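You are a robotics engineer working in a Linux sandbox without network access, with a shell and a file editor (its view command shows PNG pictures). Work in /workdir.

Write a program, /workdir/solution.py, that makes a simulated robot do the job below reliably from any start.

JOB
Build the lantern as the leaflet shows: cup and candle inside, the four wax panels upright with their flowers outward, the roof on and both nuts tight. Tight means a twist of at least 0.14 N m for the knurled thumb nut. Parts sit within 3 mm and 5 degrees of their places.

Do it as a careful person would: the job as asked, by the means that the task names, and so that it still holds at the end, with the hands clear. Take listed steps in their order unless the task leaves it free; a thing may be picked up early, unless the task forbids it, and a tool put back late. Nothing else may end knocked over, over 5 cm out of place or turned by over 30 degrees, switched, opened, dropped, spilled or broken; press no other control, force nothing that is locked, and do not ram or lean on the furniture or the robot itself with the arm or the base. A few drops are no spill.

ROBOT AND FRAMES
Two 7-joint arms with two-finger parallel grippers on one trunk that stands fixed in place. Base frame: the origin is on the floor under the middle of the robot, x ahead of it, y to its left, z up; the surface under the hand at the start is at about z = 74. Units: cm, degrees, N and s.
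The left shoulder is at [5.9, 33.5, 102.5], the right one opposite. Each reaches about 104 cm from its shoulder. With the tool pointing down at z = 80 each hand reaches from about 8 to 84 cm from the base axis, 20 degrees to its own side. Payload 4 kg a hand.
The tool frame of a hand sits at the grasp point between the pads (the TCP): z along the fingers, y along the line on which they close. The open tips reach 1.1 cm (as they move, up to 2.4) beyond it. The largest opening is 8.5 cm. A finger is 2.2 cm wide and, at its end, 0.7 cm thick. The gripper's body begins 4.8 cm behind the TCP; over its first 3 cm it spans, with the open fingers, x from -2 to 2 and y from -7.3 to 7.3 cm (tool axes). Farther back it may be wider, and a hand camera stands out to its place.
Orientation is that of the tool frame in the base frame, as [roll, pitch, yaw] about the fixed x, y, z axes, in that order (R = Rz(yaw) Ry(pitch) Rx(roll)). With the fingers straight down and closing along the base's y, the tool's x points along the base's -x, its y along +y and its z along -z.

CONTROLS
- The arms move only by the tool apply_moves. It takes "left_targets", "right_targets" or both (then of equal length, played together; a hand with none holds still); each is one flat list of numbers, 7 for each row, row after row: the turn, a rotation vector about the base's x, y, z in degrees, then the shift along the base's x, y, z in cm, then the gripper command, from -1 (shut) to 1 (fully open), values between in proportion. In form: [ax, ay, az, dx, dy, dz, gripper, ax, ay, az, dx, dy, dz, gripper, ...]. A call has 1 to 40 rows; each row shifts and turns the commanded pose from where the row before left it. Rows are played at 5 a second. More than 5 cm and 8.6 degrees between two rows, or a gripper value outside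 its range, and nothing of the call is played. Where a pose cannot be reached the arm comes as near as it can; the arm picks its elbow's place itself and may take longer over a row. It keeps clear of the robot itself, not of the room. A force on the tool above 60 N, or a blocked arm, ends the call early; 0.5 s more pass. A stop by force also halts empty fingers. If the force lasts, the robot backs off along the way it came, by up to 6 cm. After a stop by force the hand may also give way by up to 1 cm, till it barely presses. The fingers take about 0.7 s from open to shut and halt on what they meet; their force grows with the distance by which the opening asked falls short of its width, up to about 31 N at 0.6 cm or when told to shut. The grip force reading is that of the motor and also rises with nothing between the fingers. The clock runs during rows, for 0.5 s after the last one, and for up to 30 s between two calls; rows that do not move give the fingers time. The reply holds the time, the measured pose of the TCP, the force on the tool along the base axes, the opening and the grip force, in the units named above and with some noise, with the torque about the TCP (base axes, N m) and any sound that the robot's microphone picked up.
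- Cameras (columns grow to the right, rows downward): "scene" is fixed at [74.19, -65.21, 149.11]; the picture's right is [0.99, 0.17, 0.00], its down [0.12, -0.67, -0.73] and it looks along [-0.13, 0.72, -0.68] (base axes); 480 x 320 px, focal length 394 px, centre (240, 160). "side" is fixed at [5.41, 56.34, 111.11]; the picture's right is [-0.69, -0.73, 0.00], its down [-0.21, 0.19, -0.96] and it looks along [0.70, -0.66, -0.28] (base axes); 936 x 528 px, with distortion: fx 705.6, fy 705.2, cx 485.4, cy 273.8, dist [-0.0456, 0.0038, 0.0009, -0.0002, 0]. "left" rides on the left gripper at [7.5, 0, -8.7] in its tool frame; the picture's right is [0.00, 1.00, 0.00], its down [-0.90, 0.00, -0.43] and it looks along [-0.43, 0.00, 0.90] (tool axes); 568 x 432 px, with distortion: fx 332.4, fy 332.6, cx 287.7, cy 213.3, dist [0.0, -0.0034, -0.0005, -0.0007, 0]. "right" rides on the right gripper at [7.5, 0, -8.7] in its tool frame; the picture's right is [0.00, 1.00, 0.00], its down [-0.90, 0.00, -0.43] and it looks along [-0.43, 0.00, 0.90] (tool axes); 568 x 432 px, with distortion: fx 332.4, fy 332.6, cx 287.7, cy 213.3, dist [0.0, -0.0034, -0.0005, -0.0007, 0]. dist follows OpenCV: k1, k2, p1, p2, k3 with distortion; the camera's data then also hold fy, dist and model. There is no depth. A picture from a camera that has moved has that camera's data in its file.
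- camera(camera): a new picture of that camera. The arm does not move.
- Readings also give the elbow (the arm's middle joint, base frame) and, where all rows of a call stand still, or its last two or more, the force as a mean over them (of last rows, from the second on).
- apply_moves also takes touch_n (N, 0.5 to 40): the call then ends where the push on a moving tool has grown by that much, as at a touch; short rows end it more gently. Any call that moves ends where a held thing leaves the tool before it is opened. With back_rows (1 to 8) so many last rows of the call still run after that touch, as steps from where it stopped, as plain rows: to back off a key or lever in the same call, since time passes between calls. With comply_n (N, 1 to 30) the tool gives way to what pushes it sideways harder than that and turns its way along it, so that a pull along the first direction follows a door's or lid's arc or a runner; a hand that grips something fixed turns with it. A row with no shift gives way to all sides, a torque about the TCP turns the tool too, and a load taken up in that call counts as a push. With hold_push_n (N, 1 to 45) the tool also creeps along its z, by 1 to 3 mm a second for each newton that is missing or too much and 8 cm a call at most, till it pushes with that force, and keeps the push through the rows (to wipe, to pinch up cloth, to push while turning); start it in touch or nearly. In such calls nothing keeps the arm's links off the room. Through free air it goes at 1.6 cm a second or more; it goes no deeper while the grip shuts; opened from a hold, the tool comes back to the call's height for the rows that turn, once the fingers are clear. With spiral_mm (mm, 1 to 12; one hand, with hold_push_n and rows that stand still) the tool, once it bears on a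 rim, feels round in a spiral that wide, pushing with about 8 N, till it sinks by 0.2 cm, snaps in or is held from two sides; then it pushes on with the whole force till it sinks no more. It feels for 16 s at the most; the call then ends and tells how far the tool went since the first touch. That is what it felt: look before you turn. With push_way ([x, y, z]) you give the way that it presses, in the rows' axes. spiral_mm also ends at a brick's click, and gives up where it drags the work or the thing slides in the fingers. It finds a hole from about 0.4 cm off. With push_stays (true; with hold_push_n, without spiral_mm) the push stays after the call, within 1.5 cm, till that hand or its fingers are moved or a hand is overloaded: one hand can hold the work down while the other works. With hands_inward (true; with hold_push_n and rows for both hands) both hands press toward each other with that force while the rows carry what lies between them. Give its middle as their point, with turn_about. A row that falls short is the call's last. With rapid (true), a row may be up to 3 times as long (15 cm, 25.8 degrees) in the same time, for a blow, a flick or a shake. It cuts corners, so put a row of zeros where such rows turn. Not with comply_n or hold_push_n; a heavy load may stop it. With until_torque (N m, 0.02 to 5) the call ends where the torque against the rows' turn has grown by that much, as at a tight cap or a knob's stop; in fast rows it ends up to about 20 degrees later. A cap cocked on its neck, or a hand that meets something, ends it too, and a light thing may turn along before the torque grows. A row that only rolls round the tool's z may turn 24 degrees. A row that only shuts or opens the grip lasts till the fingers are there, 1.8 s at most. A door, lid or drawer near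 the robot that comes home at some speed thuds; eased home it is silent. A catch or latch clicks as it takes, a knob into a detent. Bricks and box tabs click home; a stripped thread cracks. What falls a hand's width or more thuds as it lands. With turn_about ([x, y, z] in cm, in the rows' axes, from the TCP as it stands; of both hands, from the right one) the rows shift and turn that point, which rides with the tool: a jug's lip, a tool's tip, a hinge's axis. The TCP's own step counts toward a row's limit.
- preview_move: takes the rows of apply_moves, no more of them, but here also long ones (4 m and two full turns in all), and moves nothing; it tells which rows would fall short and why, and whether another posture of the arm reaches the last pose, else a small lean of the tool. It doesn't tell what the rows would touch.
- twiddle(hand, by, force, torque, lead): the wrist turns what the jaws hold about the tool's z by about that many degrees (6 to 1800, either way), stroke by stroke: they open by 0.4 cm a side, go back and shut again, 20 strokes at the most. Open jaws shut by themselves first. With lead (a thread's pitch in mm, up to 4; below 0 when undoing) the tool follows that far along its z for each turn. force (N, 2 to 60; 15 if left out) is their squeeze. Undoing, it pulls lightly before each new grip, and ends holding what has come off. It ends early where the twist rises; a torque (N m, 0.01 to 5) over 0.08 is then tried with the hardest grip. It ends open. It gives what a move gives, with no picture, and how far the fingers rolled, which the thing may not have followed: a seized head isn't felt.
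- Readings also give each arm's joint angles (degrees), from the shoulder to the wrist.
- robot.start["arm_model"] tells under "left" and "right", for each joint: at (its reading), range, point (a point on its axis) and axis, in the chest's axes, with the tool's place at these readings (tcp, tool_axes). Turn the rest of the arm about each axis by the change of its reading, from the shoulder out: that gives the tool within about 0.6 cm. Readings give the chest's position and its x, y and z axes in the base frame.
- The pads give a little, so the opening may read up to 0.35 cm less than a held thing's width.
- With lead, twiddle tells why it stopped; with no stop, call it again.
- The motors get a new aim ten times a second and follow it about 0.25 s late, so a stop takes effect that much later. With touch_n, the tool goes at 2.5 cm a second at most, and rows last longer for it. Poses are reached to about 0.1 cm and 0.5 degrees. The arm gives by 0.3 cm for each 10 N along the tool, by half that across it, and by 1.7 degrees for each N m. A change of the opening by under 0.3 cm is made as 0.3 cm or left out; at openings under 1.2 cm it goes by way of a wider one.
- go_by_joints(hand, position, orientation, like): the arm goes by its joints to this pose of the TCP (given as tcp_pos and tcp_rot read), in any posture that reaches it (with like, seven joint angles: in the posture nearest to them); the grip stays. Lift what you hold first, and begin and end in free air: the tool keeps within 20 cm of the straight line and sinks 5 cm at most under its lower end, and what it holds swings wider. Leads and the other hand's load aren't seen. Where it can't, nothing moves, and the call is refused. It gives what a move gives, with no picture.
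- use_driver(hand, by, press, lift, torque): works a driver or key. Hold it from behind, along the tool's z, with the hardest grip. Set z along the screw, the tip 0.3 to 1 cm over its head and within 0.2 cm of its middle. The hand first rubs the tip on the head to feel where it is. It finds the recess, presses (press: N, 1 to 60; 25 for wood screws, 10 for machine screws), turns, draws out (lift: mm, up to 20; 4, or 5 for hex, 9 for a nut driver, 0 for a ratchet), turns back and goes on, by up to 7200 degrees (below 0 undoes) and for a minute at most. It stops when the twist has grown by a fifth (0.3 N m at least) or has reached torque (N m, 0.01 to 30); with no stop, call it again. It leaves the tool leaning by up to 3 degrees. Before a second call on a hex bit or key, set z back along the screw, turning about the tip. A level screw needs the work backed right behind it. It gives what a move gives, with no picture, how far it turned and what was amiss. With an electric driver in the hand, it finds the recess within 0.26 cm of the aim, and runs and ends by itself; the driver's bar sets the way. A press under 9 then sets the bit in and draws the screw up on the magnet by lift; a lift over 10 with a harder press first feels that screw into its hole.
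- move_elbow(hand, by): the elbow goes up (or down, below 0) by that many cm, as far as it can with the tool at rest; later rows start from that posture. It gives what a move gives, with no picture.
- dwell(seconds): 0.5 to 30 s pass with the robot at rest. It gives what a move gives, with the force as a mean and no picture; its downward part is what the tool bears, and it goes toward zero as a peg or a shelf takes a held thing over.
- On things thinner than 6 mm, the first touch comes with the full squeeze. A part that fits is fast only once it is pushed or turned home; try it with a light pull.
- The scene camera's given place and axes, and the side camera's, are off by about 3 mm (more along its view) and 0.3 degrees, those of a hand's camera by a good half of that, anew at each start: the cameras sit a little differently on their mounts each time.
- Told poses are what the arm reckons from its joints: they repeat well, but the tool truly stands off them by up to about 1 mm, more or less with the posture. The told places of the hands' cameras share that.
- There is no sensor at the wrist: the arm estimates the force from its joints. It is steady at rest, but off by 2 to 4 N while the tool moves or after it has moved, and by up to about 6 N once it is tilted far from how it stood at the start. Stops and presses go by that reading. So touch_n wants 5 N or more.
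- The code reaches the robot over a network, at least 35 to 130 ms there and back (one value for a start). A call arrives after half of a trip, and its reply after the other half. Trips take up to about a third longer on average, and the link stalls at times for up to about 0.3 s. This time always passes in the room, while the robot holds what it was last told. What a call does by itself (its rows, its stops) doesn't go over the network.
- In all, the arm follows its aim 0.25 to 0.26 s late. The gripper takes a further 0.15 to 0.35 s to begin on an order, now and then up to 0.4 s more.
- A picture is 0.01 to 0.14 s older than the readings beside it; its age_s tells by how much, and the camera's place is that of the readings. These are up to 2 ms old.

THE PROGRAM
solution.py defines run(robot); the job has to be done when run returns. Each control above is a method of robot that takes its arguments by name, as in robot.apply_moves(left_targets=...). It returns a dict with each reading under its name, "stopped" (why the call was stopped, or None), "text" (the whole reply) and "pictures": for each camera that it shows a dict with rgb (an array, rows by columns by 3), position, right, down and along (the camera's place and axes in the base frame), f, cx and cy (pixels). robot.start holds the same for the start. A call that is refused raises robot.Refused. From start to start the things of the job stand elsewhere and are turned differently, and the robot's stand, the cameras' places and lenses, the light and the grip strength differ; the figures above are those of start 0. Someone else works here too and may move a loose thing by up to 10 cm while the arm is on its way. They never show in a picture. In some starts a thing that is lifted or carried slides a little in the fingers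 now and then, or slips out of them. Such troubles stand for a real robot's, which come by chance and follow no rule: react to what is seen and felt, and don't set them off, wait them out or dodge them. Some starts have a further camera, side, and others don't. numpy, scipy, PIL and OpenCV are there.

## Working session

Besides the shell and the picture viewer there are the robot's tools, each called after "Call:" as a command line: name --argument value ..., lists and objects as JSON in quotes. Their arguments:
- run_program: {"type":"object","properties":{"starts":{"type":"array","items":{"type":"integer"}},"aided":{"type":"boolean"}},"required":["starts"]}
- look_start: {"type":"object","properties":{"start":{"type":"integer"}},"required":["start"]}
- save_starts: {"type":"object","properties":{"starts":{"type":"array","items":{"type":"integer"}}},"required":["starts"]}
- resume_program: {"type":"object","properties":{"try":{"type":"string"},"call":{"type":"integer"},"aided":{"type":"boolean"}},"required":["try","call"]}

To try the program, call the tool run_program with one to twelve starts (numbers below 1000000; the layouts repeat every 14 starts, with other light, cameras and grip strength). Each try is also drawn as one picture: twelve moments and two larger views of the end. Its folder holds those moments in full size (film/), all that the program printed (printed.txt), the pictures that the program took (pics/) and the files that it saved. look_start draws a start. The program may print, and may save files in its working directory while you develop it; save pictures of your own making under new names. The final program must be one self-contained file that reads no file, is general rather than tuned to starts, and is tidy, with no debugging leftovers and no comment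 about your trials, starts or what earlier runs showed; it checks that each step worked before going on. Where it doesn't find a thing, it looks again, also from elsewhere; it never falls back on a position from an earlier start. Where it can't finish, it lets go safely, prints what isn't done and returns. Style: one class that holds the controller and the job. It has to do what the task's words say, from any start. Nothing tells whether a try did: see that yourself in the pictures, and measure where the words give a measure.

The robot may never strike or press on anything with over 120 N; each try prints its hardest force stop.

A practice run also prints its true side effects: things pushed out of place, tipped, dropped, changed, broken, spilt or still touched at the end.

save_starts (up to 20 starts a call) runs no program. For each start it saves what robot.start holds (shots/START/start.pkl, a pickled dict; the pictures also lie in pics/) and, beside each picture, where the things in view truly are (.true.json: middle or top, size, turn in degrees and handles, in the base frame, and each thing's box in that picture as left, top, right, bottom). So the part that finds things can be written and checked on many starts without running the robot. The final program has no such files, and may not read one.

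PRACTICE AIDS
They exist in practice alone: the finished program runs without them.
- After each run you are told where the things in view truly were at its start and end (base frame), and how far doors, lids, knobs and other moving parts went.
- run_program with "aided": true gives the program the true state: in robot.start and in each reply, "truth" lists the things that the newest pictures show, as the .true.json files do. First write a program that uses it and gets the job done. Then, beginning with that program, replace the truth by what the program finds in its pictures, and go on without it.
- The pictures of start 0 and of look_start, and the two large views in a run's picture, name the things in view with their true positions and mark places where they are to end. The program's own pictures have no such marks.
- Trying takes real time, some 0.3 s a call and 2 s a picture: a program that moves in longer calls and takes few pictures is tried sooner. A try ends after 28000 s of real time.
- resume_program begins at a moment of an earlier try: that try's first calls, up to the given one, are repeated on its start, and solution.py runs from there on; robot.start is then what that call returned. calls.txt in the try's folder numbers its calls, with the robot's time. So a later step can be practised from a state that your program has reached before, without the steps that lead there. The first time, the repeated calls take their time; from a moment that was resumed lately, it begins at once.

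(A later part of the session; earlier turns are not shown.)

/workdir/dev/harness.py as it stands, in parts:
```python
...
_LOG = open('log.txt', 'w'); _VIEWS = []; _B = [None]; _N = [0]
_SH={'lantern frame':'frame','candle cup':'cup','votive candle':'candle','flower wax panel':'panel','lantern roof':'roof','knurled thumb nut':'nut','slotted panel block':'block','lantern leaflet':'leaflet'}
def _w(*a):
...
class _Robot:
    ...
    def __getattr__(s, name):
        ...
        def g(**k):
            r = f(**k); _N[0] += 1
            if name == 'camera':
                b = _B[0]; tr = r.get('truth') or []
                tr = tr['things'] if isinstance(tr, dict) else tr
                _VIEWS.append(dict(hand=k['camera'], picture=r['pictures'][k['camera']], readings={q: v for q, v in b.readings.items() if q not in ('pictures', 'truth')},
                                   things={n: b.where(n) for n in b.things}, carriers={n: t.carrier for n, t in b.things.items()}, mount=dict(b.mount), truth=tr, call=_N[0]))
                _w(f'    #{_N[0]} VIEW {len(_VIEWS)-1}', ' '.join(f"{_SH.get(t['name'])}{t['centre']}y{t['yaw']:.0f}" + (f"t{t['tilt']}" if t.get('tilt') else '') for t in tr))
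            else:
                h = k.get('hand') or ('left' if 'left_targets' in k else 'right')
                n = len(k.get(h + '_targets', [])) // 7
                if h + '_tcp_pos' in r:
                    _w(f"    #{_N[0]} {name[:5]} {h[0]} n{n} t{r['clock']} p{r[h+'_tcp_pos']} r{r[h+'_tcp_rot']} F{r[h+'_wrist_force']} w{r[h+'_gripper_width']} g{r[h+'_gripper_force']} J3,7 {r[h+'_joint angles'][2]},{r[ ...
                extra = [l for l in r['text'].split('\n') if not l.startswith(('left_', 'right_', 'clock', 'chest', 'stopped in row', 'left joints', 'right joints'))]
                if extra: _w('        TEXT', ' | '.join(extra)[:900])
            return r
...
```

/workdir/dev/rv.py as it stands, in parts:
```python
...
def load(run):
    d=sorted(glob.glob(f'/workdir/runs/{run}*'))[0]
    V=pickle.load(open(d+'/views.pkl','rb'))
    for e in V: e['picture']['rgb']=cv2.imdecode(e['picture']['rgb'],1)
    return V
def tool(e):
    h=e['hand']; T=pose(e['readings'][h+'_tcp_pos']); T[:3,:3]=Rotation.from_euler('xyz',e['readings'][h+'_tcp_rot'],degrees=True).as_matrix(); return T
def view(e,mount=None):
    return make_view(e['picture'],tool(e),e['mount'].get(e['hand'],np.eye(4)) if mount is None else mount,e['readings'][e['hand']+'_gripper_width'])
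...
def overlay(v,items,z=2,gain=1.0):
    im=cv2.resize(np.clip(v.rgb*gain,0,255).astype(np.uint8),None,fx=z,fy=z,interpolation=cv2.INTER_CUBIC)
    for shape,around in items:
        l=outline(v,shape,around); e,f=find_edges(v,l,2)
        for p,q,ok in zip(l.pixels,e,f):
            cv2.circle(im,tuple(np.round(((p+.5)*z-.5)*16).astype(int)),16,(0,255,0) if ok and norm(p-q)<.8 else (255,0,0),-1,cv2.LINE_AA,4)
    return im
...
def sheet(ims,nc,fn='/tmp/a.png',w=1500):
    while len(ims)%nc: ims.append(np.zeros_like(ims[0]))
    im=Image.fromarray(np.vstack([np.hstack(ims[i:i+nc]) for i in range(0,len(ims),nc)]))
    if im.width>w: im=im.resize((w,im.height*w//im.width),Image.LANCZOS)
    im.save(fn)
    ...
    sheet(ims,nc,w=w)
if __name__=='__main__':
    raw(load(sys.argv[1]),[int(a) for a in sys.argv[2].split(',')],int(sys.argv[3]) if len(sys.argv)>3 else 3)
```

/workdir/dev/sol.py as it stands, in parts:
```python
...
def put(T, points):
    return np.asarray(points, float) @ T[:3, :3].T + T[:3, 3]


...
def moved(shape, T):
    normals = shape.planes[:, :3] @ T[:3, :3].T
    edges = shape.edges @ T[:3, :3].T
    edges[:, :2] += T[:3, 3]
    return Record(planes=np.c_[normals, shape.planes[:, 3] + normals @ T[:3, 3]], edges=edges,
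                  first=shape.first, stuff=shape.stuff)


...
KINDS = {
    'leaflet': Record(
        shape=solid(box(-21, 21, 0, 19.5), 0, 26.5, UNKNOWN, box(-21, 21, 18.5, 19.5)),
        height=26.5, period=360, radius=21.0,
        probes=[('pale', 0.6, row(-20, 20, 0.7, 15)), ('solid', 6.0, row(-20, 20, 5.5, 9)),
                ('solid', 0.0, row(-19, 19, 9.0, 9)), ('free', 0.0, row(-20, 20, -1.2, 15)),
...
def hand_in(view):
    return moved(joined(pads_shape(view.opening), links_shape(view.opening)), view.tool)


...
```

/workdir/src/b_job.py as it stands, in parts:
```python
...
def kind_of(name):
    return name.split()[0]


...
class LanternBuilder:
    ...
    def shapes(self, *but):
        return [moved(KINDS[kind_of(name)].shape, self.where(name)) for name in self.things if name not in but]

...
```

```bash
cd /workdir; cat > dev/t_held.py <<'E'
from rv import *
SH={'lantern frame':'frame','candle cup':'cup','votive candle':'candle','flower wax panel':'panel','lantern roof':'roof','knurled thumb nut':'nut'}
def held(run):
    V=load(run)
    for i,e in enumerate(V):
        n=[n for n,c in e['carriers'].items() if c==e['hand']]
        if not n: continue
        n=n[0]; k=kind_of(n); T=e['things'][n]; c=put(T,[0,0,KINDS[k].height/2])
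        tr=[t for t in e['truth'] if SH.get(t['name'])==k and norm(np.array(t['centre'])-c)<4]
        yield V,i,e,n,c,(tr[0] if tr else None)
if __name__=='__main__':
  for run in sys.argv[1:]:
    for d in sorted(glob.glob(f'/workdir/runs/{run}*')):
      print(d[-12:],end=': ')
      for V,i,e,n,c,t in held(d.split('/')[-1]):
        if t is None: print(i,n,'?',end=' | '); continue
        l=put(inv(tool(e)),t['centre']); print(f"{i}{n[:3]}{n[-1] if ' ' in n else ''} {l[0]:.2f},{l[1]:.2f},{l[2]:.2f} t{t.get('tilt')}",end=' | ')
      print()
E
cd dev; python t_held.py 014
```

```text
014_start210: 19cup 0.14,0.03,1.75 t0 | 36can 0.12,-0.03,2.05 t0 | 40pan4 0.01,-0.03,3.84 t0 | 44pan3 0.07,-0.01,3.82 t0 | 48pan2 -0.00,0.01,4.24 t0 | 49pan2 -0.01,0.06,4.91 t0 | 50pan2 -0.19,-0.01,4.86 t4 | 51pan2 -0.10,-0.00,4.75 t2 | 52pan2 -0.16,-0.00,4.77 t1 | 53pan2 -0.14,0.00,4.81 t1 | 54pan2 -0.15,-0.01,4.76 t1 | 55pan2 -0.12,0.03,4.82 t1 | 56pan2 -0.13,-0.07,4.79 t2 | 57pan2 -0.09,-0.01,4.75 t2 | 58pan2 -0.19,-0.01,4.79 t2 | 59pan2 -0.10,-0.09,4.79 t2 | 60pan2 -0.14,0.02,4.77 t1 | 
014_start211: 14cup 0.02,0.01,1.88 t0 | 18can 0.08,0.07,1.97 t0 | 28pan4 -0.05,-0.12,3.86 t0 | 32pan3 -0.02,0.01,3.77 t0 | 36pan2 -0.10,0.02,4.28 t1 | 37pan2 -0.06,-0.04,4.27 t0 | 38pan2 0.11,-0.02,4.54 t1 | 39pan2 0.10,0.02,4.54 t1 | 40pan2 0.09,0.01,4.59 t1 | 41pan2 0.17,-0.03,4.50 t1 | 42pan2 0.20,-0.14,4.51 t1 | 49pan2 -0.10,0.05,3.85 t0 | 53pan1 -0.02,-0.14,4.37 t0 | 54pan1 -0.10,-0.11,4.39 t0 | 55pan1 -0.02,-0.15,4.44 t1 | 56pan1 -0.08,-0.08,4.90 t1 | 57pan1 -0.12,-0.07,4.84 t0 | 58pan1 -0.11,-0.19,4.92 t1 | 59pan1 -0.01,0.05,4.85 t1 | 60pan1 -0.04,0.16,4.83 t1 | 61pan1 -0.06,0.11,4.82 t1 | 62pan1 0.00,0.12,4.82 t1 | 63pan1 -0.09,0.06,5.16 t1 | 64pan1 -0.07,0.12,5.25 t1 | 
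014_start213: 14cup 0.08,-0.05,1.90 t0 | 18can 0.04,-0.08,1.96 t0 | 22pan4 0.03,-0.08,3.83 t0 | 26pan3 -0.00,-0.01,3.90 t0 | 30pan2 -0.03,-0.01,3.84 t0 | 34pan1 0.03,0.10,3.90 t0 | 40roo 0.02,-0.01,2.41 t0 | 41roo 0.01,-0.06,2.37 t0 | 45nut2 0.08,0.02,2.01 t0 | 58nut1 0.06,0.06,5.11 t0 | 59nut1 0.04,0.04,4.75 t0 | 60nut1 0.08,0.04,4.69 t0 | 61nut1 0.02,-0.02,4.66 t0 | 62nut1 0.02,-0.03,4.76 t0 | 63nut1 0.02,0.05,4.70 t0 | 76nut1 0.02,0.02,5.15 t0 | 77nut1 0.05,0.07,4.64 t0 | 78nut1 0.18,0.14,4.67 t0 | 79nut1 0.08,0.08,4.74 t0 | 80nut1 0.15,0.02,4.71 t0 | 81nut1 0.15,-0.05,4.72 t0 | 
014_start214: 
014_start215: 11cup 0.05,-0.01,1.92 t0 | 17can 0.06,0.04,2.04 t1 | 21pan4 -0.02,-0.03,3.77 t0 | 
014_start217: 17cup 0.03,0.06,1.81 t0 | 21can 0.03,0.01,2.36 t0 | 37pan3 -0.04,0.00,3.82 t0 | 41pan2 0.02,0.01,3.85 t0 | 42pan2 0.10,0.02,4.37 t3 | 43pan2 0.07,0.09,4.37 t2 | 44pan2 0.12,0.02,4.40 t2 | 45pan2 0.00,0.03,4.83 t3 | 46pan2 0.06,0.07,4.81 t2 | 47pan2 -0.06,-0.04,5.39 t2 | 48pan2 -0.01,0.04,5.36 t2 | 49pan2 -0.03,-0.03,5.34 t2 | 50pan2 -0.02,-0.07,5.32 t1 | 51pan2 -0.01,0.00,5.31 t1 | 52pan2 -0.03,0.07,5.34 t1 | 53pan2 -0.06,-0.05,5.32 t1 | 
```

```bash
cd /workdir/dev; python - <<'E'
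from t_held import *
ims=[]
for run,idx in (('014_start210',(44,49,50,19)),('014_start217',(41,47,21)),('014_start213',(45,))):
    for V,i,e,n,c,t in held(run):
        if i in idx:
            v=view(e); im=overlay(v,[(moved(KINDS[kind_of(n)].shape,e['things'][n]),[hand_in(v)]+shapes(e,n))],2,1.3)
            im=np.ascontiguousarray(im[250:864,400:760]); cv2.putText(im,f'{run[-3:]}/{i}',(4,22),0,.8,(255,255,0),2); ims.append(im)
sheet(ims,4)
E
```

```text
(no output)
```

View /tmp/a.png

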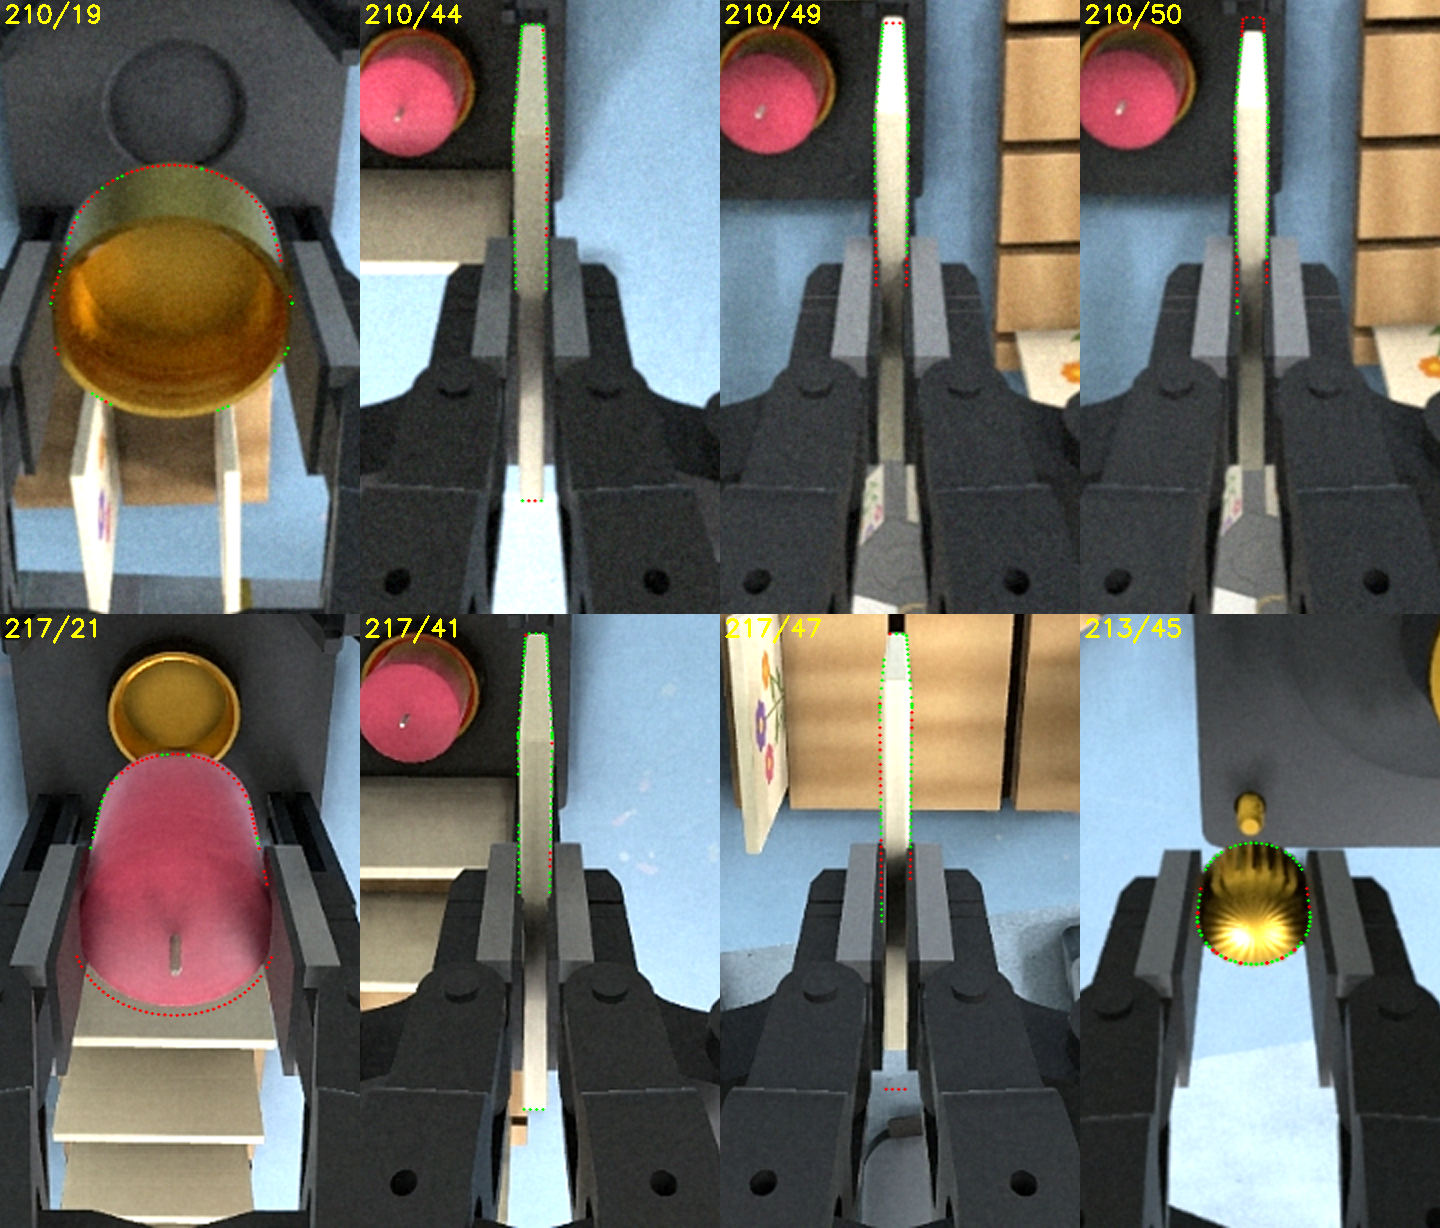

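```bash
cd /workdir && wc -l src/* dev/* && cat mk.sh && cat src/a_vision.py
```

```text
   541 src/a_vision.py
   633 src/b_job.py
   527 dev/b_job_old.py
    23 dev/cam.py
    17 dev/dv.py
    42 dev/exp_base.py
    21 dev/exp_cal.py
    12 dev/exp_nut.py
    37 dev/exp_survey.py
    10 dev/exp_tw.py
    43 dev/geo_frame.py
    37 dev/geo_rest.py
    70 dev/harness.py
   168 dev/layouts.pkl
     3 dev/lg.sh
     9 dev/mounts.pkl
    38 dev/rv.py
     8 dev/sheet.py
  1174 dev/sol.py
    17 dev/summ.py
    10 dev/t1.py
    19 dev/t_cal.py
    24 dev/t_cal2.py
     8 dev/t_cam.py
    15 dev/t_close.py
    15 dev/t_col.py
    26 dev/t_fit.py
    18 dev/t_held.py
    21 dev/t_pads.py
    19 dev/t_post.py
    17 dev/t_round.py
    16 dev/t_round2.py
    21 dev/t_search.py
    15 dev/truth.py
    90 dev/vis0.py
  3764 total
#!/bin/sh
cd /workdir
if [ "$1" = final ]; then cat src/a_vision.py src/b_job.py > solution.py; else cat src/a_vision.py src/b_job.py dev/harness.py $1 > solution.py; fi
cat src/a_vision.py src/b_job.py > dev/sol.py
python -m py_compile solution.py && wc -l solution.py
"""Builds the wax panel lantern: cup, candle, four panels, roof and two thumb nuts.

Things are found by matching simple solid models to the pictures of the hand cameras.
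Lengths are in cm, angles in degrees and forces in N; a pose is a 4 x 4 matrix.
"""
from itertools import product
from operator import itemgetter
from types import SimpleNamespace as Record

import cv2
import numpy as np
from numpy.linalg import inv, norm
from scipy.ndimage import gaussian_filter1d
from scipy.spatial import ConvexHull
from scipy.spatial.transform import Rotation

# ---------------------------------------------------------------- poses

UP = np.array([0.0, 0.0, 1.0])


def pose(place=(0, 0, 0), turn=(0, 0, 0)):
    """The pose with this origin and this rotation vector."""
    T = np.eye(4)
    T[:3, :3] = Rotation.from_rotvec(turn, degrees=True).as_matrix()
    T[:3, 3] = place
    return T


def put(T, points):
    return np.asarray(points, float) @ T[:3, :3].T + T[:3, 3]


def turn_of(T):
    return Rotation.from_matrix(T[:3, :3]).as_rotvec(degrees=True)


def bearing(vector):
    return np.degrees(np.arctan2(vector[1], vector[0]))


def toward(angle):
    return np.array([np.cos(np.radians(angle)), np.sin(np.radians(angle)), 0.0])


def wrap(angle):
    return (angle + 180) % 360 - 180


def tilt_of(T):
    """The angle between a pose's z axis and the vertical."""
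    return np.degrees(np.arccos(np.clip(T[2, 2], -1, 1)))


def downward(place, heading, lean=0.0):
    """A tool pose with the fingers down, the camera toward heading and the tips leaning that way."""
    return pose(place, heading * UP) @ pose(turn=(180, 0, 0)) @ pose(turn=(0, lean, 0))


# ---------------------------------------------------------------- solid models

TABLE, DARK, BRASS, RED, WAX, WOOD, UNKNOWN = range(7)
COLOURS = np.array([[115, 145, 168], [48, 49, 51], [150, 120, 35], [185, 55, 80],
                    [190, 185, 165], [130, 98, 62], [0, 0, 0]], np.float32)


def circle(radius, x=0.0, y=0.0, count=32):
    angles = np.arange(count) * 2 * np.pi / count
    return np.c_[x + radius * np.cos(angles), y + radius * np.sin(angles)]


def box(x0, x1, y0, y1):
    return np.array([[x0, y0], [x1, y0], [x1, y1], [x0, y1]], float)


def rounded(half_x, half_y, radius):
    angles = np.radians(np.add.outer([0, 90, 180, 270], [0, 22.5, 45, 67.5, 90])).ravel()
    centres = np.repeat([[1, 1], [-1, 1], [-1, -1], [1, -1]], 5, 0) * [half_x - radius, half_y - radius]
    return centres + radius * np.c_[np.cos(angles), np.sin(angles)]


def at_height(points, z):
    return np.c_[points, np.full(len(points), z)]


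def solid(foot, z0, z1, stuff, top=None):
    """A convex prism or frustum, as its face planes and its edges (two ends, two face normals)."""
    low, high = at_height(foot, z0), at_height(foot if top is None else top, z1)
    next_low, next_high = np.roll(low, -1, 0), np.roll(high, -1, 0)
    side = np.cross(next_low - low, high - low)
    side /= norm(side, axis=1)[:, None]
    side *= np.sign(np.sum(side * (low + high - (low + high).mean(0)), 1))[:, None]
    up = np.tile(UP, (len(low), 1))
    planes = np.r_[np.c_[side, np.sum(side * low, 1)], [[0, 0, -1, -z0], [0, 0, 1, z1]]]
    edges = np.concatenate([np.stack([low, next_low, side, -up], 1), np.stack([high, next_high, side, up], 1),
                            np.stack([low, high, side, np.roll(side, 1, 0)], 1)])
    return Record(planes=planes, edges=edges, first=np.array([0]), stuff=np.array([stuff]))


def joined(*shapes):
    starts = np.cumsum([0] + [len(shape.planes) for shape in shapes])
    return Record(planes=np.concatenate([shape.planes for shape in shapes]),
                  edges=np.concatenate([shape.edges for shape in shapes]),
                  first=np.concatenate([shape.first + start for shape, start in zip(shapes, starts)]),
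                  stuff=np.concatenate([shape.stuff for shape in shapes]))


def moved(shape, T):
    normals = shape.planes[:, :3] @ T[:3, :3].T
    edges = shape.edges @ T[:3, :3].T
    edges[:, :2] += T[:3, 3]
    return Record(planes=np.c_[normals, shape.planes[:, 3] + normals @ T[:3, 3]], edges=edges,
                  first=shape.first, stuff=shape.stuff)


def distance(shape, points):
    """A lower bound of each point's distance from the shape."""
    beyond = points @ shape.planes[:, :3].T - shape.planes[:, 3]
    return np.maximum.reduceat(beyond, shape.first, axis=-1).min(-1)


def cast(shape, eye, points):
    """Where the rays from the eye first meet the shape (1 is at the points), and what stuff they meet."""
    slope = (points - eye) @ shape.planes[:, :3].T
    slope[np.abs(slope) < 1e-9] = 1e-9
    way = (shape.planes[:, 3] - shape.planes[:, :3] @ eye) / slope
    enter = np.maximum.reduceat(np.where(slope < 0, way, -np.inf), shape.first, 1)
    leave = np.minimum.reduceat(np.where(slope > 0, way, np.inf), shape.first, 1)
    enter[(enter > leave) | (enter < 0)] = np.inf
    first = enter.min(1)
    return first, np.where(np.isinf(first), TABLE, shape.stuff[enter.argmin(1)])


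# ---------------------------------------------------------------- the kit

TABLE_Z = 74.0
BASE_TOP, POST_TOP, STUD_TOP = 1.4, 8.7, 10.0
RECESS_FLOOR, CUP_FLOOR, ROOF_PLATE = 0.9, 0.2, 0.3
GROOVE, POST = 4.4, 4.6      # from the frame's middle to a groove, and to the middle of a post
PANEL_HALF, PANEL_HEIGHT = 3.95, 7.2
SLOT_FLOOR, BLOCK_TOP = 0.6, 2.0
NUT_LEAD_IN = 0.4            # how far a nut sinks over its stud before the thread begins
SLOTS = (-7.2, -2.4, 2.4, 7.2)
CORNERS = np.array([[1, 1], [-1, 1], [-1, -1], [1, -1]])
STUDS = POST * CORNERS[::2]
STUD = joined(solid(circle(0.3, count=16), POST_TOP, STUD_TOP - 0.18, BRASS),
              solid(circle(0.3, count=16), STUD_TOP - 0.18, STUD_TOP, BRASS, circle(0.18, count=16)))


def frame_shape():
    sections = (box(4.0, 5.2, 4.0, 5.2), box(3.6, 4.01, 4.85, 5.2), box(4.85, 5.2, 3.6, 4.01), box(3.6, 4.1, 3.6, 4.1))
    return joined(solid(rounded(5.7, 5.7, 0.4), 0.12, BASE_TOP, DARK),
                  *[solid(section * corner, BASE_TOP, POST_TOP, DARK) for corner in CORNERS for section in sections],
                  *[moved(STUD, pose((x, y, 0))) for x, y in STUDS])


def square_ring(half_x, half_y, count=4):
    corners = CORNERS * [half_x, half_y]
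    return np.concatenate([a + (b - a) * k / count for a, b in zip(corners, np.roll(corners, 1, 0))
                           for k in range(count)]).reshape(-1, 2)


def row(x0, x1, y, count):
    return np.c_[np.linspace(x0, x1, count), np.full(count, y)]


# Each kind has a shape, its height, the turn after which it looks the same (0 if round), its radius on the
# table, and probes: points at one height that show a certain colour from every side.
KINDS = {
    'leaflet': Record(
        shape=solid(box(-21, 21, 0, 19.5), 0, 26.5, UNKNOWN, box(-21, 21, 18.5, 19.5)),
        height=26.5, period=360, radius=21.0,
        probes=[('pale', 0.6, row(-20, 20, 0.7, 15)), ('solid', 6.0, row(-20, 20, 5.5, 9)),
                ('solid', 0.0, row(-19, 19, 9.0, 9)), ('free', 0.0, row(-20, 20, -1.2, 15)),
                ('free', 0.0, np.array([[-22.5, 1.0], [22.5, 1.0], [-22.5, 4.0], [22.5, 4.0]]))]),
    'frame': Record(
        shape=frame_shape(), height=STUD_TOP, period=180, radius=8.0,
        probes=[('dark', 0.8, np.r_[square_ring(5.0, 5.0), circle(2.0, count=4)]),
                ('dark', 5.0, POST * CORNERS), ('dark', 7.8, POST * CORNERS), ('warm', 9.3, STUDS),
                ('free', 0.0, square_ring(7.0, 7.0))]),
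    'block': Record(
        shape=joined(*[solid(box(-4.8, 4.8, y0, y1), 0, BLOCK_TOP, WOOD) for y0, y1 in
                       ((-9.2, -7.58), (-6.82, -2.78), (-2.02, 2.02), (2.78, 6.82), (7.58, 9.2))]),
        height=BLOCK_TOP, period=180, radius=10.4,
        probes=[('timber', 1.8, square_ring(4.3, 8.7, 6)),
                ('warm', 1.8, np.concatenate([row(-3, 3, y, 3) for y in (-8.5, -4.8, 0, 4.8, 8.5)])),
                ('free', 0.0, square_ring(5.9, 10.3, 6))]),
    'roof': Record(
        shape=joined(solid(rounded(5.8, 5.8, 0.5), 0, ROOF_PLATE, DARK),
                     solid(circle(3.6), ROOF_PLATE, 1.8, DARK, circle(1.69)), solid(circle(1.69), 1.8, 4.3, DARK),
                     solid(circle(1.75), 4.3, 4.6, BRASS), solid(circle(1.45), 4.3, 4.601, DARK)),
        height=4.6, period=90, radius=8.0,
        probes=[('dark', 0.2, square_ring(5.1, 5.1)), ('warm', 4.5, circle(1.6, count=12)),
                ('dark', 4.5, circle(0.5, count=4)), ('free', 0.0, square_ring(6.8, 6.8))]),
    'cup': Record(
        shape=solid(circle(2.2), 0, 2.2, BRASS), height=2.2, period=0, radius=2.2,
        probes=[('gold', 1.0, circle(0.9, count=6)), ('warm', 1.8, circle(1.8, count=10)),
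                ('free', 0.0, circle(3.4, count=12))]),
    'candle': Record(
        shape=solid(circle(1.8), 0, 4.2, RED), height=5.4, period=0, radius=1.8,
        probes=[('red', 1.0, circle(1.2, count=8)), ('red', 4.0, circle(1.3, count=8)),
                ('free', 0.0, circle(3.2, count=12))]),
    'nut': Record(
        shape=joined(solid(circle(0.68), 0, 0.55, BRASS), solid(circle(1.03), 0.55, 1.55, BRASS),
                     solid(circle(1.03), 1.55, 1.7, BRASS, circle(0.9))),
        height=1.7, period=0, radius=1.05,
        probes=[('gold', 1.2, circle(0.3, count=3)), ('warm', 1.2, circle(0.7, count=6)),
                ('free', 0.0, circle(2.0, count=10)), ('free', 1.2, circle(1.7, count=10))]),
    'panel': Record(
        shape=moved(solid(rounded(PANEL_HALF, 3.6, 0.08), -0.25, 0.25, WAX), pose((0, 0, 3.6), (90, 0, 0))),
        height=PANEL_HEIGHT, period=180, radius=4.0,
        probes=[('pale', 7.0, row(-3.5, 3.5, 0, 8))]),
}


def seats(place, quarters):
    return [pose(turn=90 * quarter * UP) @ pose(place) for quarter in quarters]


# How each part is held: its width between the pads, the heights of the finger tips and of the top of the hold
# above its foot, and where. How it is fitted: its seats in the frame, the turns about the vertical that a seat
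# allows, and the level in the frame at which it first meets its guide. A panel's flowers face its -y.
PARTS = {
    'frame': Record(width=1.6, tips=5.7, top=POST_TOP, holds=4.4 * CORNERS, headings=range(0, 360, 90)),
    'cup': Record(width=4.4, tips=0.8, top=2.2, holds=[(0, 0)], headings=range(0, 360, 15),
                  seats=seats((0, 0, RECESS_FLOOR), [0]), turns=(0, 90, 180, 270), entry=BASE_TOP),
    'candle': Record(width=3.6, tips=2.4, top=4.2, holds=[(0, 0)], headings=range(0, 360, 15),
                     seats=seats((0, 0, RECESS_FLOOR + CUP_FLOOR), [0]), turns=(0, 90, 180, 270),
                     entry=RECESS_FLOOR + 2.2),
    'panel': Record(width=0.5, tips=5.0, top=PANEL_HEIGHT, holds=[(0, 0)], headings=(0, 180),
                    seats=seats((0, -GROOVE, BASE_TOP), range(4)), turns=(0,), entry=POST_TOP),
    'roof': Record(width=3.4, tips=2.3, top=4.6, holds=[(0, 0)], headings=range(0, 360, 15),
                   seats=seats((0, 0, POST_TOP), [0]), turns=(0, 180), entry=STUD_TOP),
    'nut': Record(width=2.08, tips=0.5, top=1.6, holds=[(0, 0)], headings=range(0, 360, 15),
                  seats=seats((POST, POST, STUD_TOP - NUT_LEAD_IN), [0, 2]), turns=(0, 90, 180, 270), entry=STUD_TOP),
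}

# ---------------------------------------------------------------- the hand

CAMERA = pose((7.5, 0, -8.7)) @ pose(turn=(0, -25.48, 0)) @ pose(turn=(0, 0, 90))
< truncated lines 300-313 >
..., 0, 0))) for side in (-1, 1)])


def links_shape(opening):
    """A generous cover of the finger links behind the pads."""
    y, tip = opening / 2, tip_reach(opening)
    solids = []
    for side in ([1, -1], [1, 1]):
        solids += [solid(box(-0.9, 0.9, y + 0.6, y + 2.2) * side, tip - 3.5, tip - 0.1, UNKNOWN,
                         box(-0.9, 0.9, y + 0.6, y + 1.5) * side),
                   solid(box(-1.5, 1.5, y - 0.05, y + 2.4) * side, tip - 6.5, tip - 3.4, UNKNOWN),
                   solid(box(-2.0, 2.0, min(y + 0.3, 1.0), 7.5) * side, -8.0, tip - 4.4, UNKNOWN,
                         box(-2.0, 2.0, y + 0.3, y + 3.4) * side)]
    return joined(*solids)


def hand_balls(opening):
    """Balls (x, y, z, radius in the tool frame) that cover the gripper, its camera and the wrist."""
    y, tip = opening / 2, tip_reach(opening)
    balls = [(x, y + 0.4, tip - back, 0.5) for x in (-0.65, 0.65) for back in (0.5, 1.5, 2.5, 3.5)]
    balls += [(0, y + 0.8, tip - back, 0.8) for back in (1.5, 2.8)]
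    balls += [(0, y + 1.3, tip - 4.7, 1.5), (0, min(y + 2.4, 5.6), tip - 6.3, 2.0), (0, 2.2, -6.6, 2.1),
              (0, 4.9, -8.3, 2.0), (5.5, 2.5, -17.5, 2.6)]
    balls += [(x, -y, z, radius) for x, y, z, radius in balls]
    balls += [(0, 0, -z, 4.6) for z in (11, 14.5, 18, 22, 26, 30)] + [(7.9, 0, -9.8, 2.2), (5, 0, -11.5, 1.8)]
    return np.array(balls)


# ---------------------------------------------------------------- pictures

def ramp(value, low, high):
    return np.clip((value - low) / (high - low), 0, 1)


def tones(rgb):
    """Lightness, yellowness and redness, in which the stuffs differ whatever the shade."""
    log = np.log(np.maximum(rgb, 0) + 12)
    red, green, blue = np.moveaxis(log, -1, 0)
    return np.stack([log.mean(-1), np.minimum(red + green - 2 * blue, 1.0), np.minimum(2 * (red - green), 1.0)], -1)


TONES = tones(COLOURS)


def balanced(rgb):
    """The picture scaled so that the table, its bluest wide area, has the usual colour."""
    rgb = rgb.astype(np.float32)
    pixels = cv2.blur(rgb, (5, 5))[::4, ::4].reshape(-1, 3)
    pixels = pixels[pixels[:, 2] > 0.6 * np.percentile(pixels[:, 2], 80)]
    blueness = (pixels[:, 2] - pixels[:, 0]) / (pixels[:, 2] + pixels[:, 0] + 1)
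    table = np.median(pixels[blueness >= np.percentile(blueness, 65)], 0)
    return rgb * (COLOURS[TABLE] / np.maximum(table, 1))


def colour_maps(rgb):
    """For each colour name, how well each pixel fits it, from 0 to 1."""
    red, green, blue = np.moveaxis(cv2.GaussianBlur(rgb, (0, 0), 0.6), -1, 0)
    light = (red + green + blue) / COLOURS[TABLE].sum()
    warmth = (red - blue) / (red + blue + 20)
    yellow = (green - blue) / (green + blue + 20)
    free = ramp(light, 0.4, 0.52) * ramp(-warmth, 0.05, 0.1)
    warm = ramp(yellow, 0.06, 0.16)
    pale = ramp(light, 0.6, 0.8) * ramp(warmth, -0.08, -0.03) * ramp(-warmth, -0.24, -0.17)
    return {'free': free, 'solid': 1 - free, 'warm': warm, 'pale': pale, 'gold': ramp(yellow, 0.24, 0.38),
            'timber': np.maximum(warm, pale),
            'dark': ramp(-light, -0.7, -0.52) * ramp(-warmth, -0.2, -0.1) * (1 - free),
            'red': ramp((red - green) / (red + green + 20), 0.15, 0.3) * ramp(-yellow, -0.08, 0.0)}


def make_view(picture, tool, mount, opening):
    """A hand camera's picture with its pose; mount corrects the camera's nominal place on the tool."""
    rgb = balanced(picture['rgb'])
    return Record(rgb=rgb, tones=tones(rgb), maps=None, T=tool @ CAMERA @ mount, tool=tool, opening=opening,
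                  focal=np.array([picture['f'], picture.get('fy', picture['f'])]),
                  centre=np.array([picture['cx'], picture['cy']]) - 0.5, lens=picture.get('dist', np.zeros(5)))


def hand_in(view):
    return moved(joined(pads_shape(view.opening), links_shape(view.opening)), view.tool)


def project(view, points):
    local = (points - view.T[:3, 3]) @ view.T[:3, :3]
    depth = np.maximum(local[..., 2], 1e-3)
    x, y = np.clip(local[..., 0] / depth, -3, 3), np.clip(local[..., 1] / depth, -3, 3)
    k1, k2, p1, p2 = view.lens[:4]
    r2 = np.minimum(x * x + y * y, 2)
    scale = 1 + k1 * r2 + k2 * r2 * r2
    return np.stack([x * scale + 2 * p1 * x * y + p2 * (r2 + 2 * x * x),
                     y * scale + 2 * p2 * x * y + p1 * (r2 + 2 * y * y)], -1) * view.focal + view.centre


def sample(image, pixels):
    """The image's values at a two-dimensional array of pixel places; zero outside."""
    return cv2.remap(image, pixels.astype(np.float32), None, cv2.INTER_LINEAR)


def maps_of(view):
    """The view's colour maps, blanked where the hand hides the table; 'seen' marks the rest."""
    if view.maps is None:
        height, width = view.rgb.shape[:2]
        columns, rows = np.meshgrid(np.arange(2, width, 4), np.arange(2, height, 4))
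        rays = np.c_[(np.c_[columns.ravel(), rows.ravel()] - view.centre) / view.focal, np.ones(rows.size)]
        clear = np.isinf(cast(hand_in(view), view.T[:3, 3], put(view.T, rays))[0]).reshape(rows.shape)
        seen = cv2.erode(cv2.resize(clear.astype(np.float32), (width, height)), np.ones((9, 9), np.uint8))
        view.maps = {name: fits * seen for name, fits in colour_maps(view.rgb).items()}
        view.maps['seen'] = seen
    return view.maps


def evidence(views, colour, points):
    """How well points fit a colour: free space needs one view that sees the table, a solid needs them all."""
    pixels = [project(view, points) for view in views]
    fits = np.array([sample(maps_of(view)[colour], at) for view, at in zip(views, pixels)])
    seen = np.sum([sample(maps_of(view)['seen'], at) for view, at in zip(views, pixels)], 0)
    unseen = np.maximum(1 - seen, 0)
    return (fits.max(0) if colour == 'free' else fits.sum(0) / np.maximum(seen, 1)) + 0.35 * unseen


def search(views, kind, centre, span, step=0.4):
    """The likeliest standing places of a kind of thing around a centre, as (score, pose), the best first."""
    probes, period = KINDS[kind].probes, KINDS[kind].period
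    border = int(max(norm(points, axis=1).max() for _, _, points in probes) / step) + 2
    count = int(span / step)
    axis = np.arange(-count - border, count + border + 1) * step
    grid = np.stack(np.meshgrid(centre[0] + axis, centre[1] + axis, [TABLE_Z], indexing='ij'), -1)[:, :, 0]
    layers = [evidence(views, colour, grid + z * UP).astype(np.float32) for colour, z, _ in probes]
    size = 2 * count + 1
    best, best_yaw = np.zeros((size, size)), np.zeros((size, size))
    for yaw in np.arange(0, period or 1, 3 if kind == 'leaflet' else 5):
        score = 1.0
        for layer, (_, _, points) in zip(layers, probes):
            cells = np.round(points @ pose(turn=yaw * UP)[:2, :2].T / step).astype(int) + border
            score = score * (0.02 + sum(layer[i:i + size, j:j + size] for i, j in cells) / len(cells))
        best_yaw[score > best] = yaw
        best = np.maximum(best, score)
    best = cv2.GaussianBlur(best, (0, 0), 0.7) ** (1 / len(probes))
    places = grid[border:-border, border:-border]
    found = []
    for _ in range(5):
        cell = np.unravel_index(best.argmax(), best.shape)
        found.append((best[cell], pose(places[cell], best_yaw[cell] * UP)))
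        best[norm(places - places[cell], axis=2) < max(2.0, 0.6 * KINDS[kind].radius)] = 0
    return found


def outline(view, shape, around):
    """Visible points on the shape's edges where two stuffs meet in the picture."""
    eye = view.T[:3, 3]
    start, end, normal_a, normal_b = shape.edges.transpose(1, 0, 2)
    front_a, front_b = np.sum((eye - start) * normal_a, 1) > 0, np.sum((eye - start) * normal_b, 1) > 0
    shown = (front_a != front_b) | (front_a & (np.sum(normal_a * normal_b, 1) < 0.7))
    start, end = start[shown], end[shown]
    lengths = norm(project(view, start) - project(view, end), axis=1)
    counts = np.clip(np.round(lengths / 3), lengths > 0.5, 100).astype(int)
    edge = np.repeat(np.arange(len(counts)), counts)
    share = (np.arange(len(edge)) - np.repeat(np.cumsum(counts) - counts, counts) + 0.5) / counts[edge]
    points = start[edge] + (end - start)[edge] * share[:, None]
    across = np.cross((end - start)[edge], points - eye)
    across *= (norm(points - eye, axis=1) / norm(across, axis=1) / view.focal[0])[:, None]
    scene = joined(shape, *around)
    pixels = project(view, points)
    keep = np.all((pixels > 5) & (pixels < np.array(view.rgb.shape[1::-1]) - 6), 1)
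    keep[keep] = cast(scene, eye, points[keep])[0] > 0.998
    points, across, pixels = points[keep], across[keep], pixels[keep]
    far_a, a, b, far_b = [cast(scene, eye, points + k * across)[1] for k in (-2.5, -0.05, 0.05, 2.5)]
    keep = (a == far_a) & (b == far_b) & (a != b) & (a != UNKNOWN) & (b != UNKNOWN)
    keep &= norm(TONES[a] - TONES[b], axis=1) > 0.6
    normals = project(view, points + across) - pixels
    normals /= norm(normals, axis=1)[:, None]
    return Record(points=points[keep], pixels=pixels[keep], normals=normals[keep],
                  contrast=(TONES[b] - TONES[a])[keep])


def find_edges(view, line, reach):
    """For each outline point the nearest fitting edge in the picture, and whether there is one."""
    if not len(line.points):
        return line.pixels, np.zeros(0, bool)
    pitch = 0.25
    offsets = np.arange(-reach - 3, reach + 3.01, pitch)
    pixels = line.pixels[:, None] + offsets[:, None] * line.normals[:, None]
    index = np.arange(len(pixels))

    def slope(profiles, direction):
        along = np.einsum('ijk,ik->ij', profiles, direction) / (np.sum(direction ** 2, 1)[:, None] + 1e-6)
        return gaussian_filter1d(along, 0.7 / pitch, axis=1, order=1, mode='nearest') / pitch

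    rough = slope(sample(view.tones, pixels), line.contrast)
    peaks = (rough >= np.roll(rough, 1, 1)) & (rough >= np.roll(rough, -1, 1)) & (np.abs(offsets) <= reach)
    strength = rough * peaks * (1 - 0.4 * (offsets / reach) ** 2)
    peak = np.clip(strength.argmax(1), 8, len(offsets) - 9)
    colours = sample(view.rgb, pixels)
    fine = slope(colours, colours[index, peak + 7] - colours[index, peak - 7])
    top = np.where(np.abs(offsets - offsets[peak, None]) <= 1, fine, -np.inf).argmax(1)
    before, at, after = fine[index, top - 1], fine[index, top], fine[index, top + 1]
    shift = offsets[top] + pitch * np.clip(0.5 * (before - after) / np.minimum(before - 2 * at + after, -1e-9), -1, 1)
    return line.pixels + shift[:, None] * line.normals, strength.max(1) > 0.06


def align(trace, slack, reaches):
    """Finds the small motions (shift, turn) that lay outlines on the edges in their pictures.

    trace(*motions) lists (view, outline, locate), where locate(*other_motions) gives the outline's pixels.
    slack holds, for each motion, the expected sizes of its six components. Returns the motions as poses,
    the share of the outline that lies on edges, and the number of outline points.
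    """
    def motions(x):
        return [pose(part[:3], part[3:]) for part in x.reshape(-1, 6)]

    slack = np.maximum(np.ravel(slack), 1e-4)
    x, units, support, count = np.zeros(len(slack)), np.eye(len(slack)), 0.0, 0
    for reach in reaches:
        marks = [(line, locate, *find_edges(view, line, reach)) for view, line, locate in trace(*motions(x))]
        count = sum(len(line.points) for line, *_ in marks)
        if count < 8:
            return motions(x), 0.0, count

        def misses(x):
            tried = motions(x)
            return np.concatenate([np.sum((locate(*tried) - edges) * line.normals, 1)[found]
                                   for line, locate, edges, found in marks])

        miss = misses(x)
        change = np.stack([(misses(x + 1e-3 * unit) - miss) / 1e-3 for unit in units], 1) * slack
        for _ in range(4):
            weighted = change.T / (1 + (miss / (0.25 * reach)) ** 2) / max(0.25 * reach, 0.8) ** 2
            x = x - slack * np.linalg.solve(weighted @ change + units, weighted @ miss + x / slack)
            miss = misses(x)
        support = np.sum(np.abs(miss) < 1.0) / count
    return motions(x), support, count


def fit(views, shape, T, slack, around=(), pivot=None, reaches=(12, 6, 3, 2)):
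    """Refines a shape's pose. slack is in the axes of pivot (the pose itself if left out)."""
    pivot = T if pivot is None else pivot
    local = inv(pivot) @ T

    def trace(motion):
        for view in views:
            line = outline(view, moved(shape, pivot @ motion @ local), [hand_in(view), *around])
            points = put(inv(pivot @ motion), line.points)
            yield view, line, lambda other, v=view, p=points: project(v, put(pivot @ other, p))

    (motion,), support, count = align(trace, [slack], reaches)
    return Record(T=pivot @ motion @ local, support=support, count=count)


def fit_mount(views, shape, T, around):
    """How a camera truly sits on its hand, from views of a shape on the table taken from several sides."""
    def trace(mount, motion):
        for view in views:
            seen = Record(**{**vars(view), 'T': view.T @ mount})
            line = outline(seen, moved(shape, T @ motion), [hand_in(view), *around])
            points = put(inv(T @ motion), line.points)
            yield view, line, lambda a, b, v=view, p=points: project(v, put(v.T @ inv(a) @ inv(v.T) @ T @ b, p))

    slack = [(0.2, 0.2, 0.3, 0.25, 0.25, 0.25), (0.5, 0.5, 0, 0, 0, 2)]
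    (mount, motion), support, _ = align(trace, slack, (14, 8, 4, 2, 2))
    return Record(mount=mount, T=T @ motion, support=support)


def flower_share(views, T, side, around):
    """How much of a panel's face (side is -1 or 1 along its y) is coloured, and how many pixels show it."""
    xs, zs = np.meshgrid(np.linspace(-2.8, 2.8, 15), np.linspace(3.6, 6.2, 8))
    points = put(T, np.c_[xs.ravel(), np.full(xs.size, 0.26 * side), zs.ravel()])
    coloured = area = 0.0
    for view in views:
        eye = view.T[:3, 3]
        rays = eye - points
        facing = side * rays @ T[:3, 1] / norm(rays, axis=1)
        pixels = project(view, points)[None]
        shown = (facing > 0.2) & (sample(maps_of(view)['seen'], pixels)[0] > 0.9)
        shown &= cast(joined(*around), eye, points)[0] > 0.99
        weight = shown * 0.15 * facing * (view.focal[0] / norm(rays, axis=1)) ** 2
        red, green, blue = np.log(sample(view.rgb, pixels)[0] + 12).T
        coloured += weight @ ((red - green > 0.2) | (blue - green > 0.15))
        area += weight.sum()
    return coloured / max(area, 1), area


def spot_contrast(view, points, inner, outer):
    """For each point of a level face, how much the colour within inner differs from the ring at outer."""
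    def colours(radius):
        ring = points[:, None] + at_height(circle(radius, count=8), 0)
        return sample(view.rgb, project(view, ring))

    seen = sample(maps_of(view)['seen'], project(view, points)[None])[0] > 0.9
    return seen * norm(colours(inner).mean(1) - np.median(colours(outer), 1), axis=1)
```

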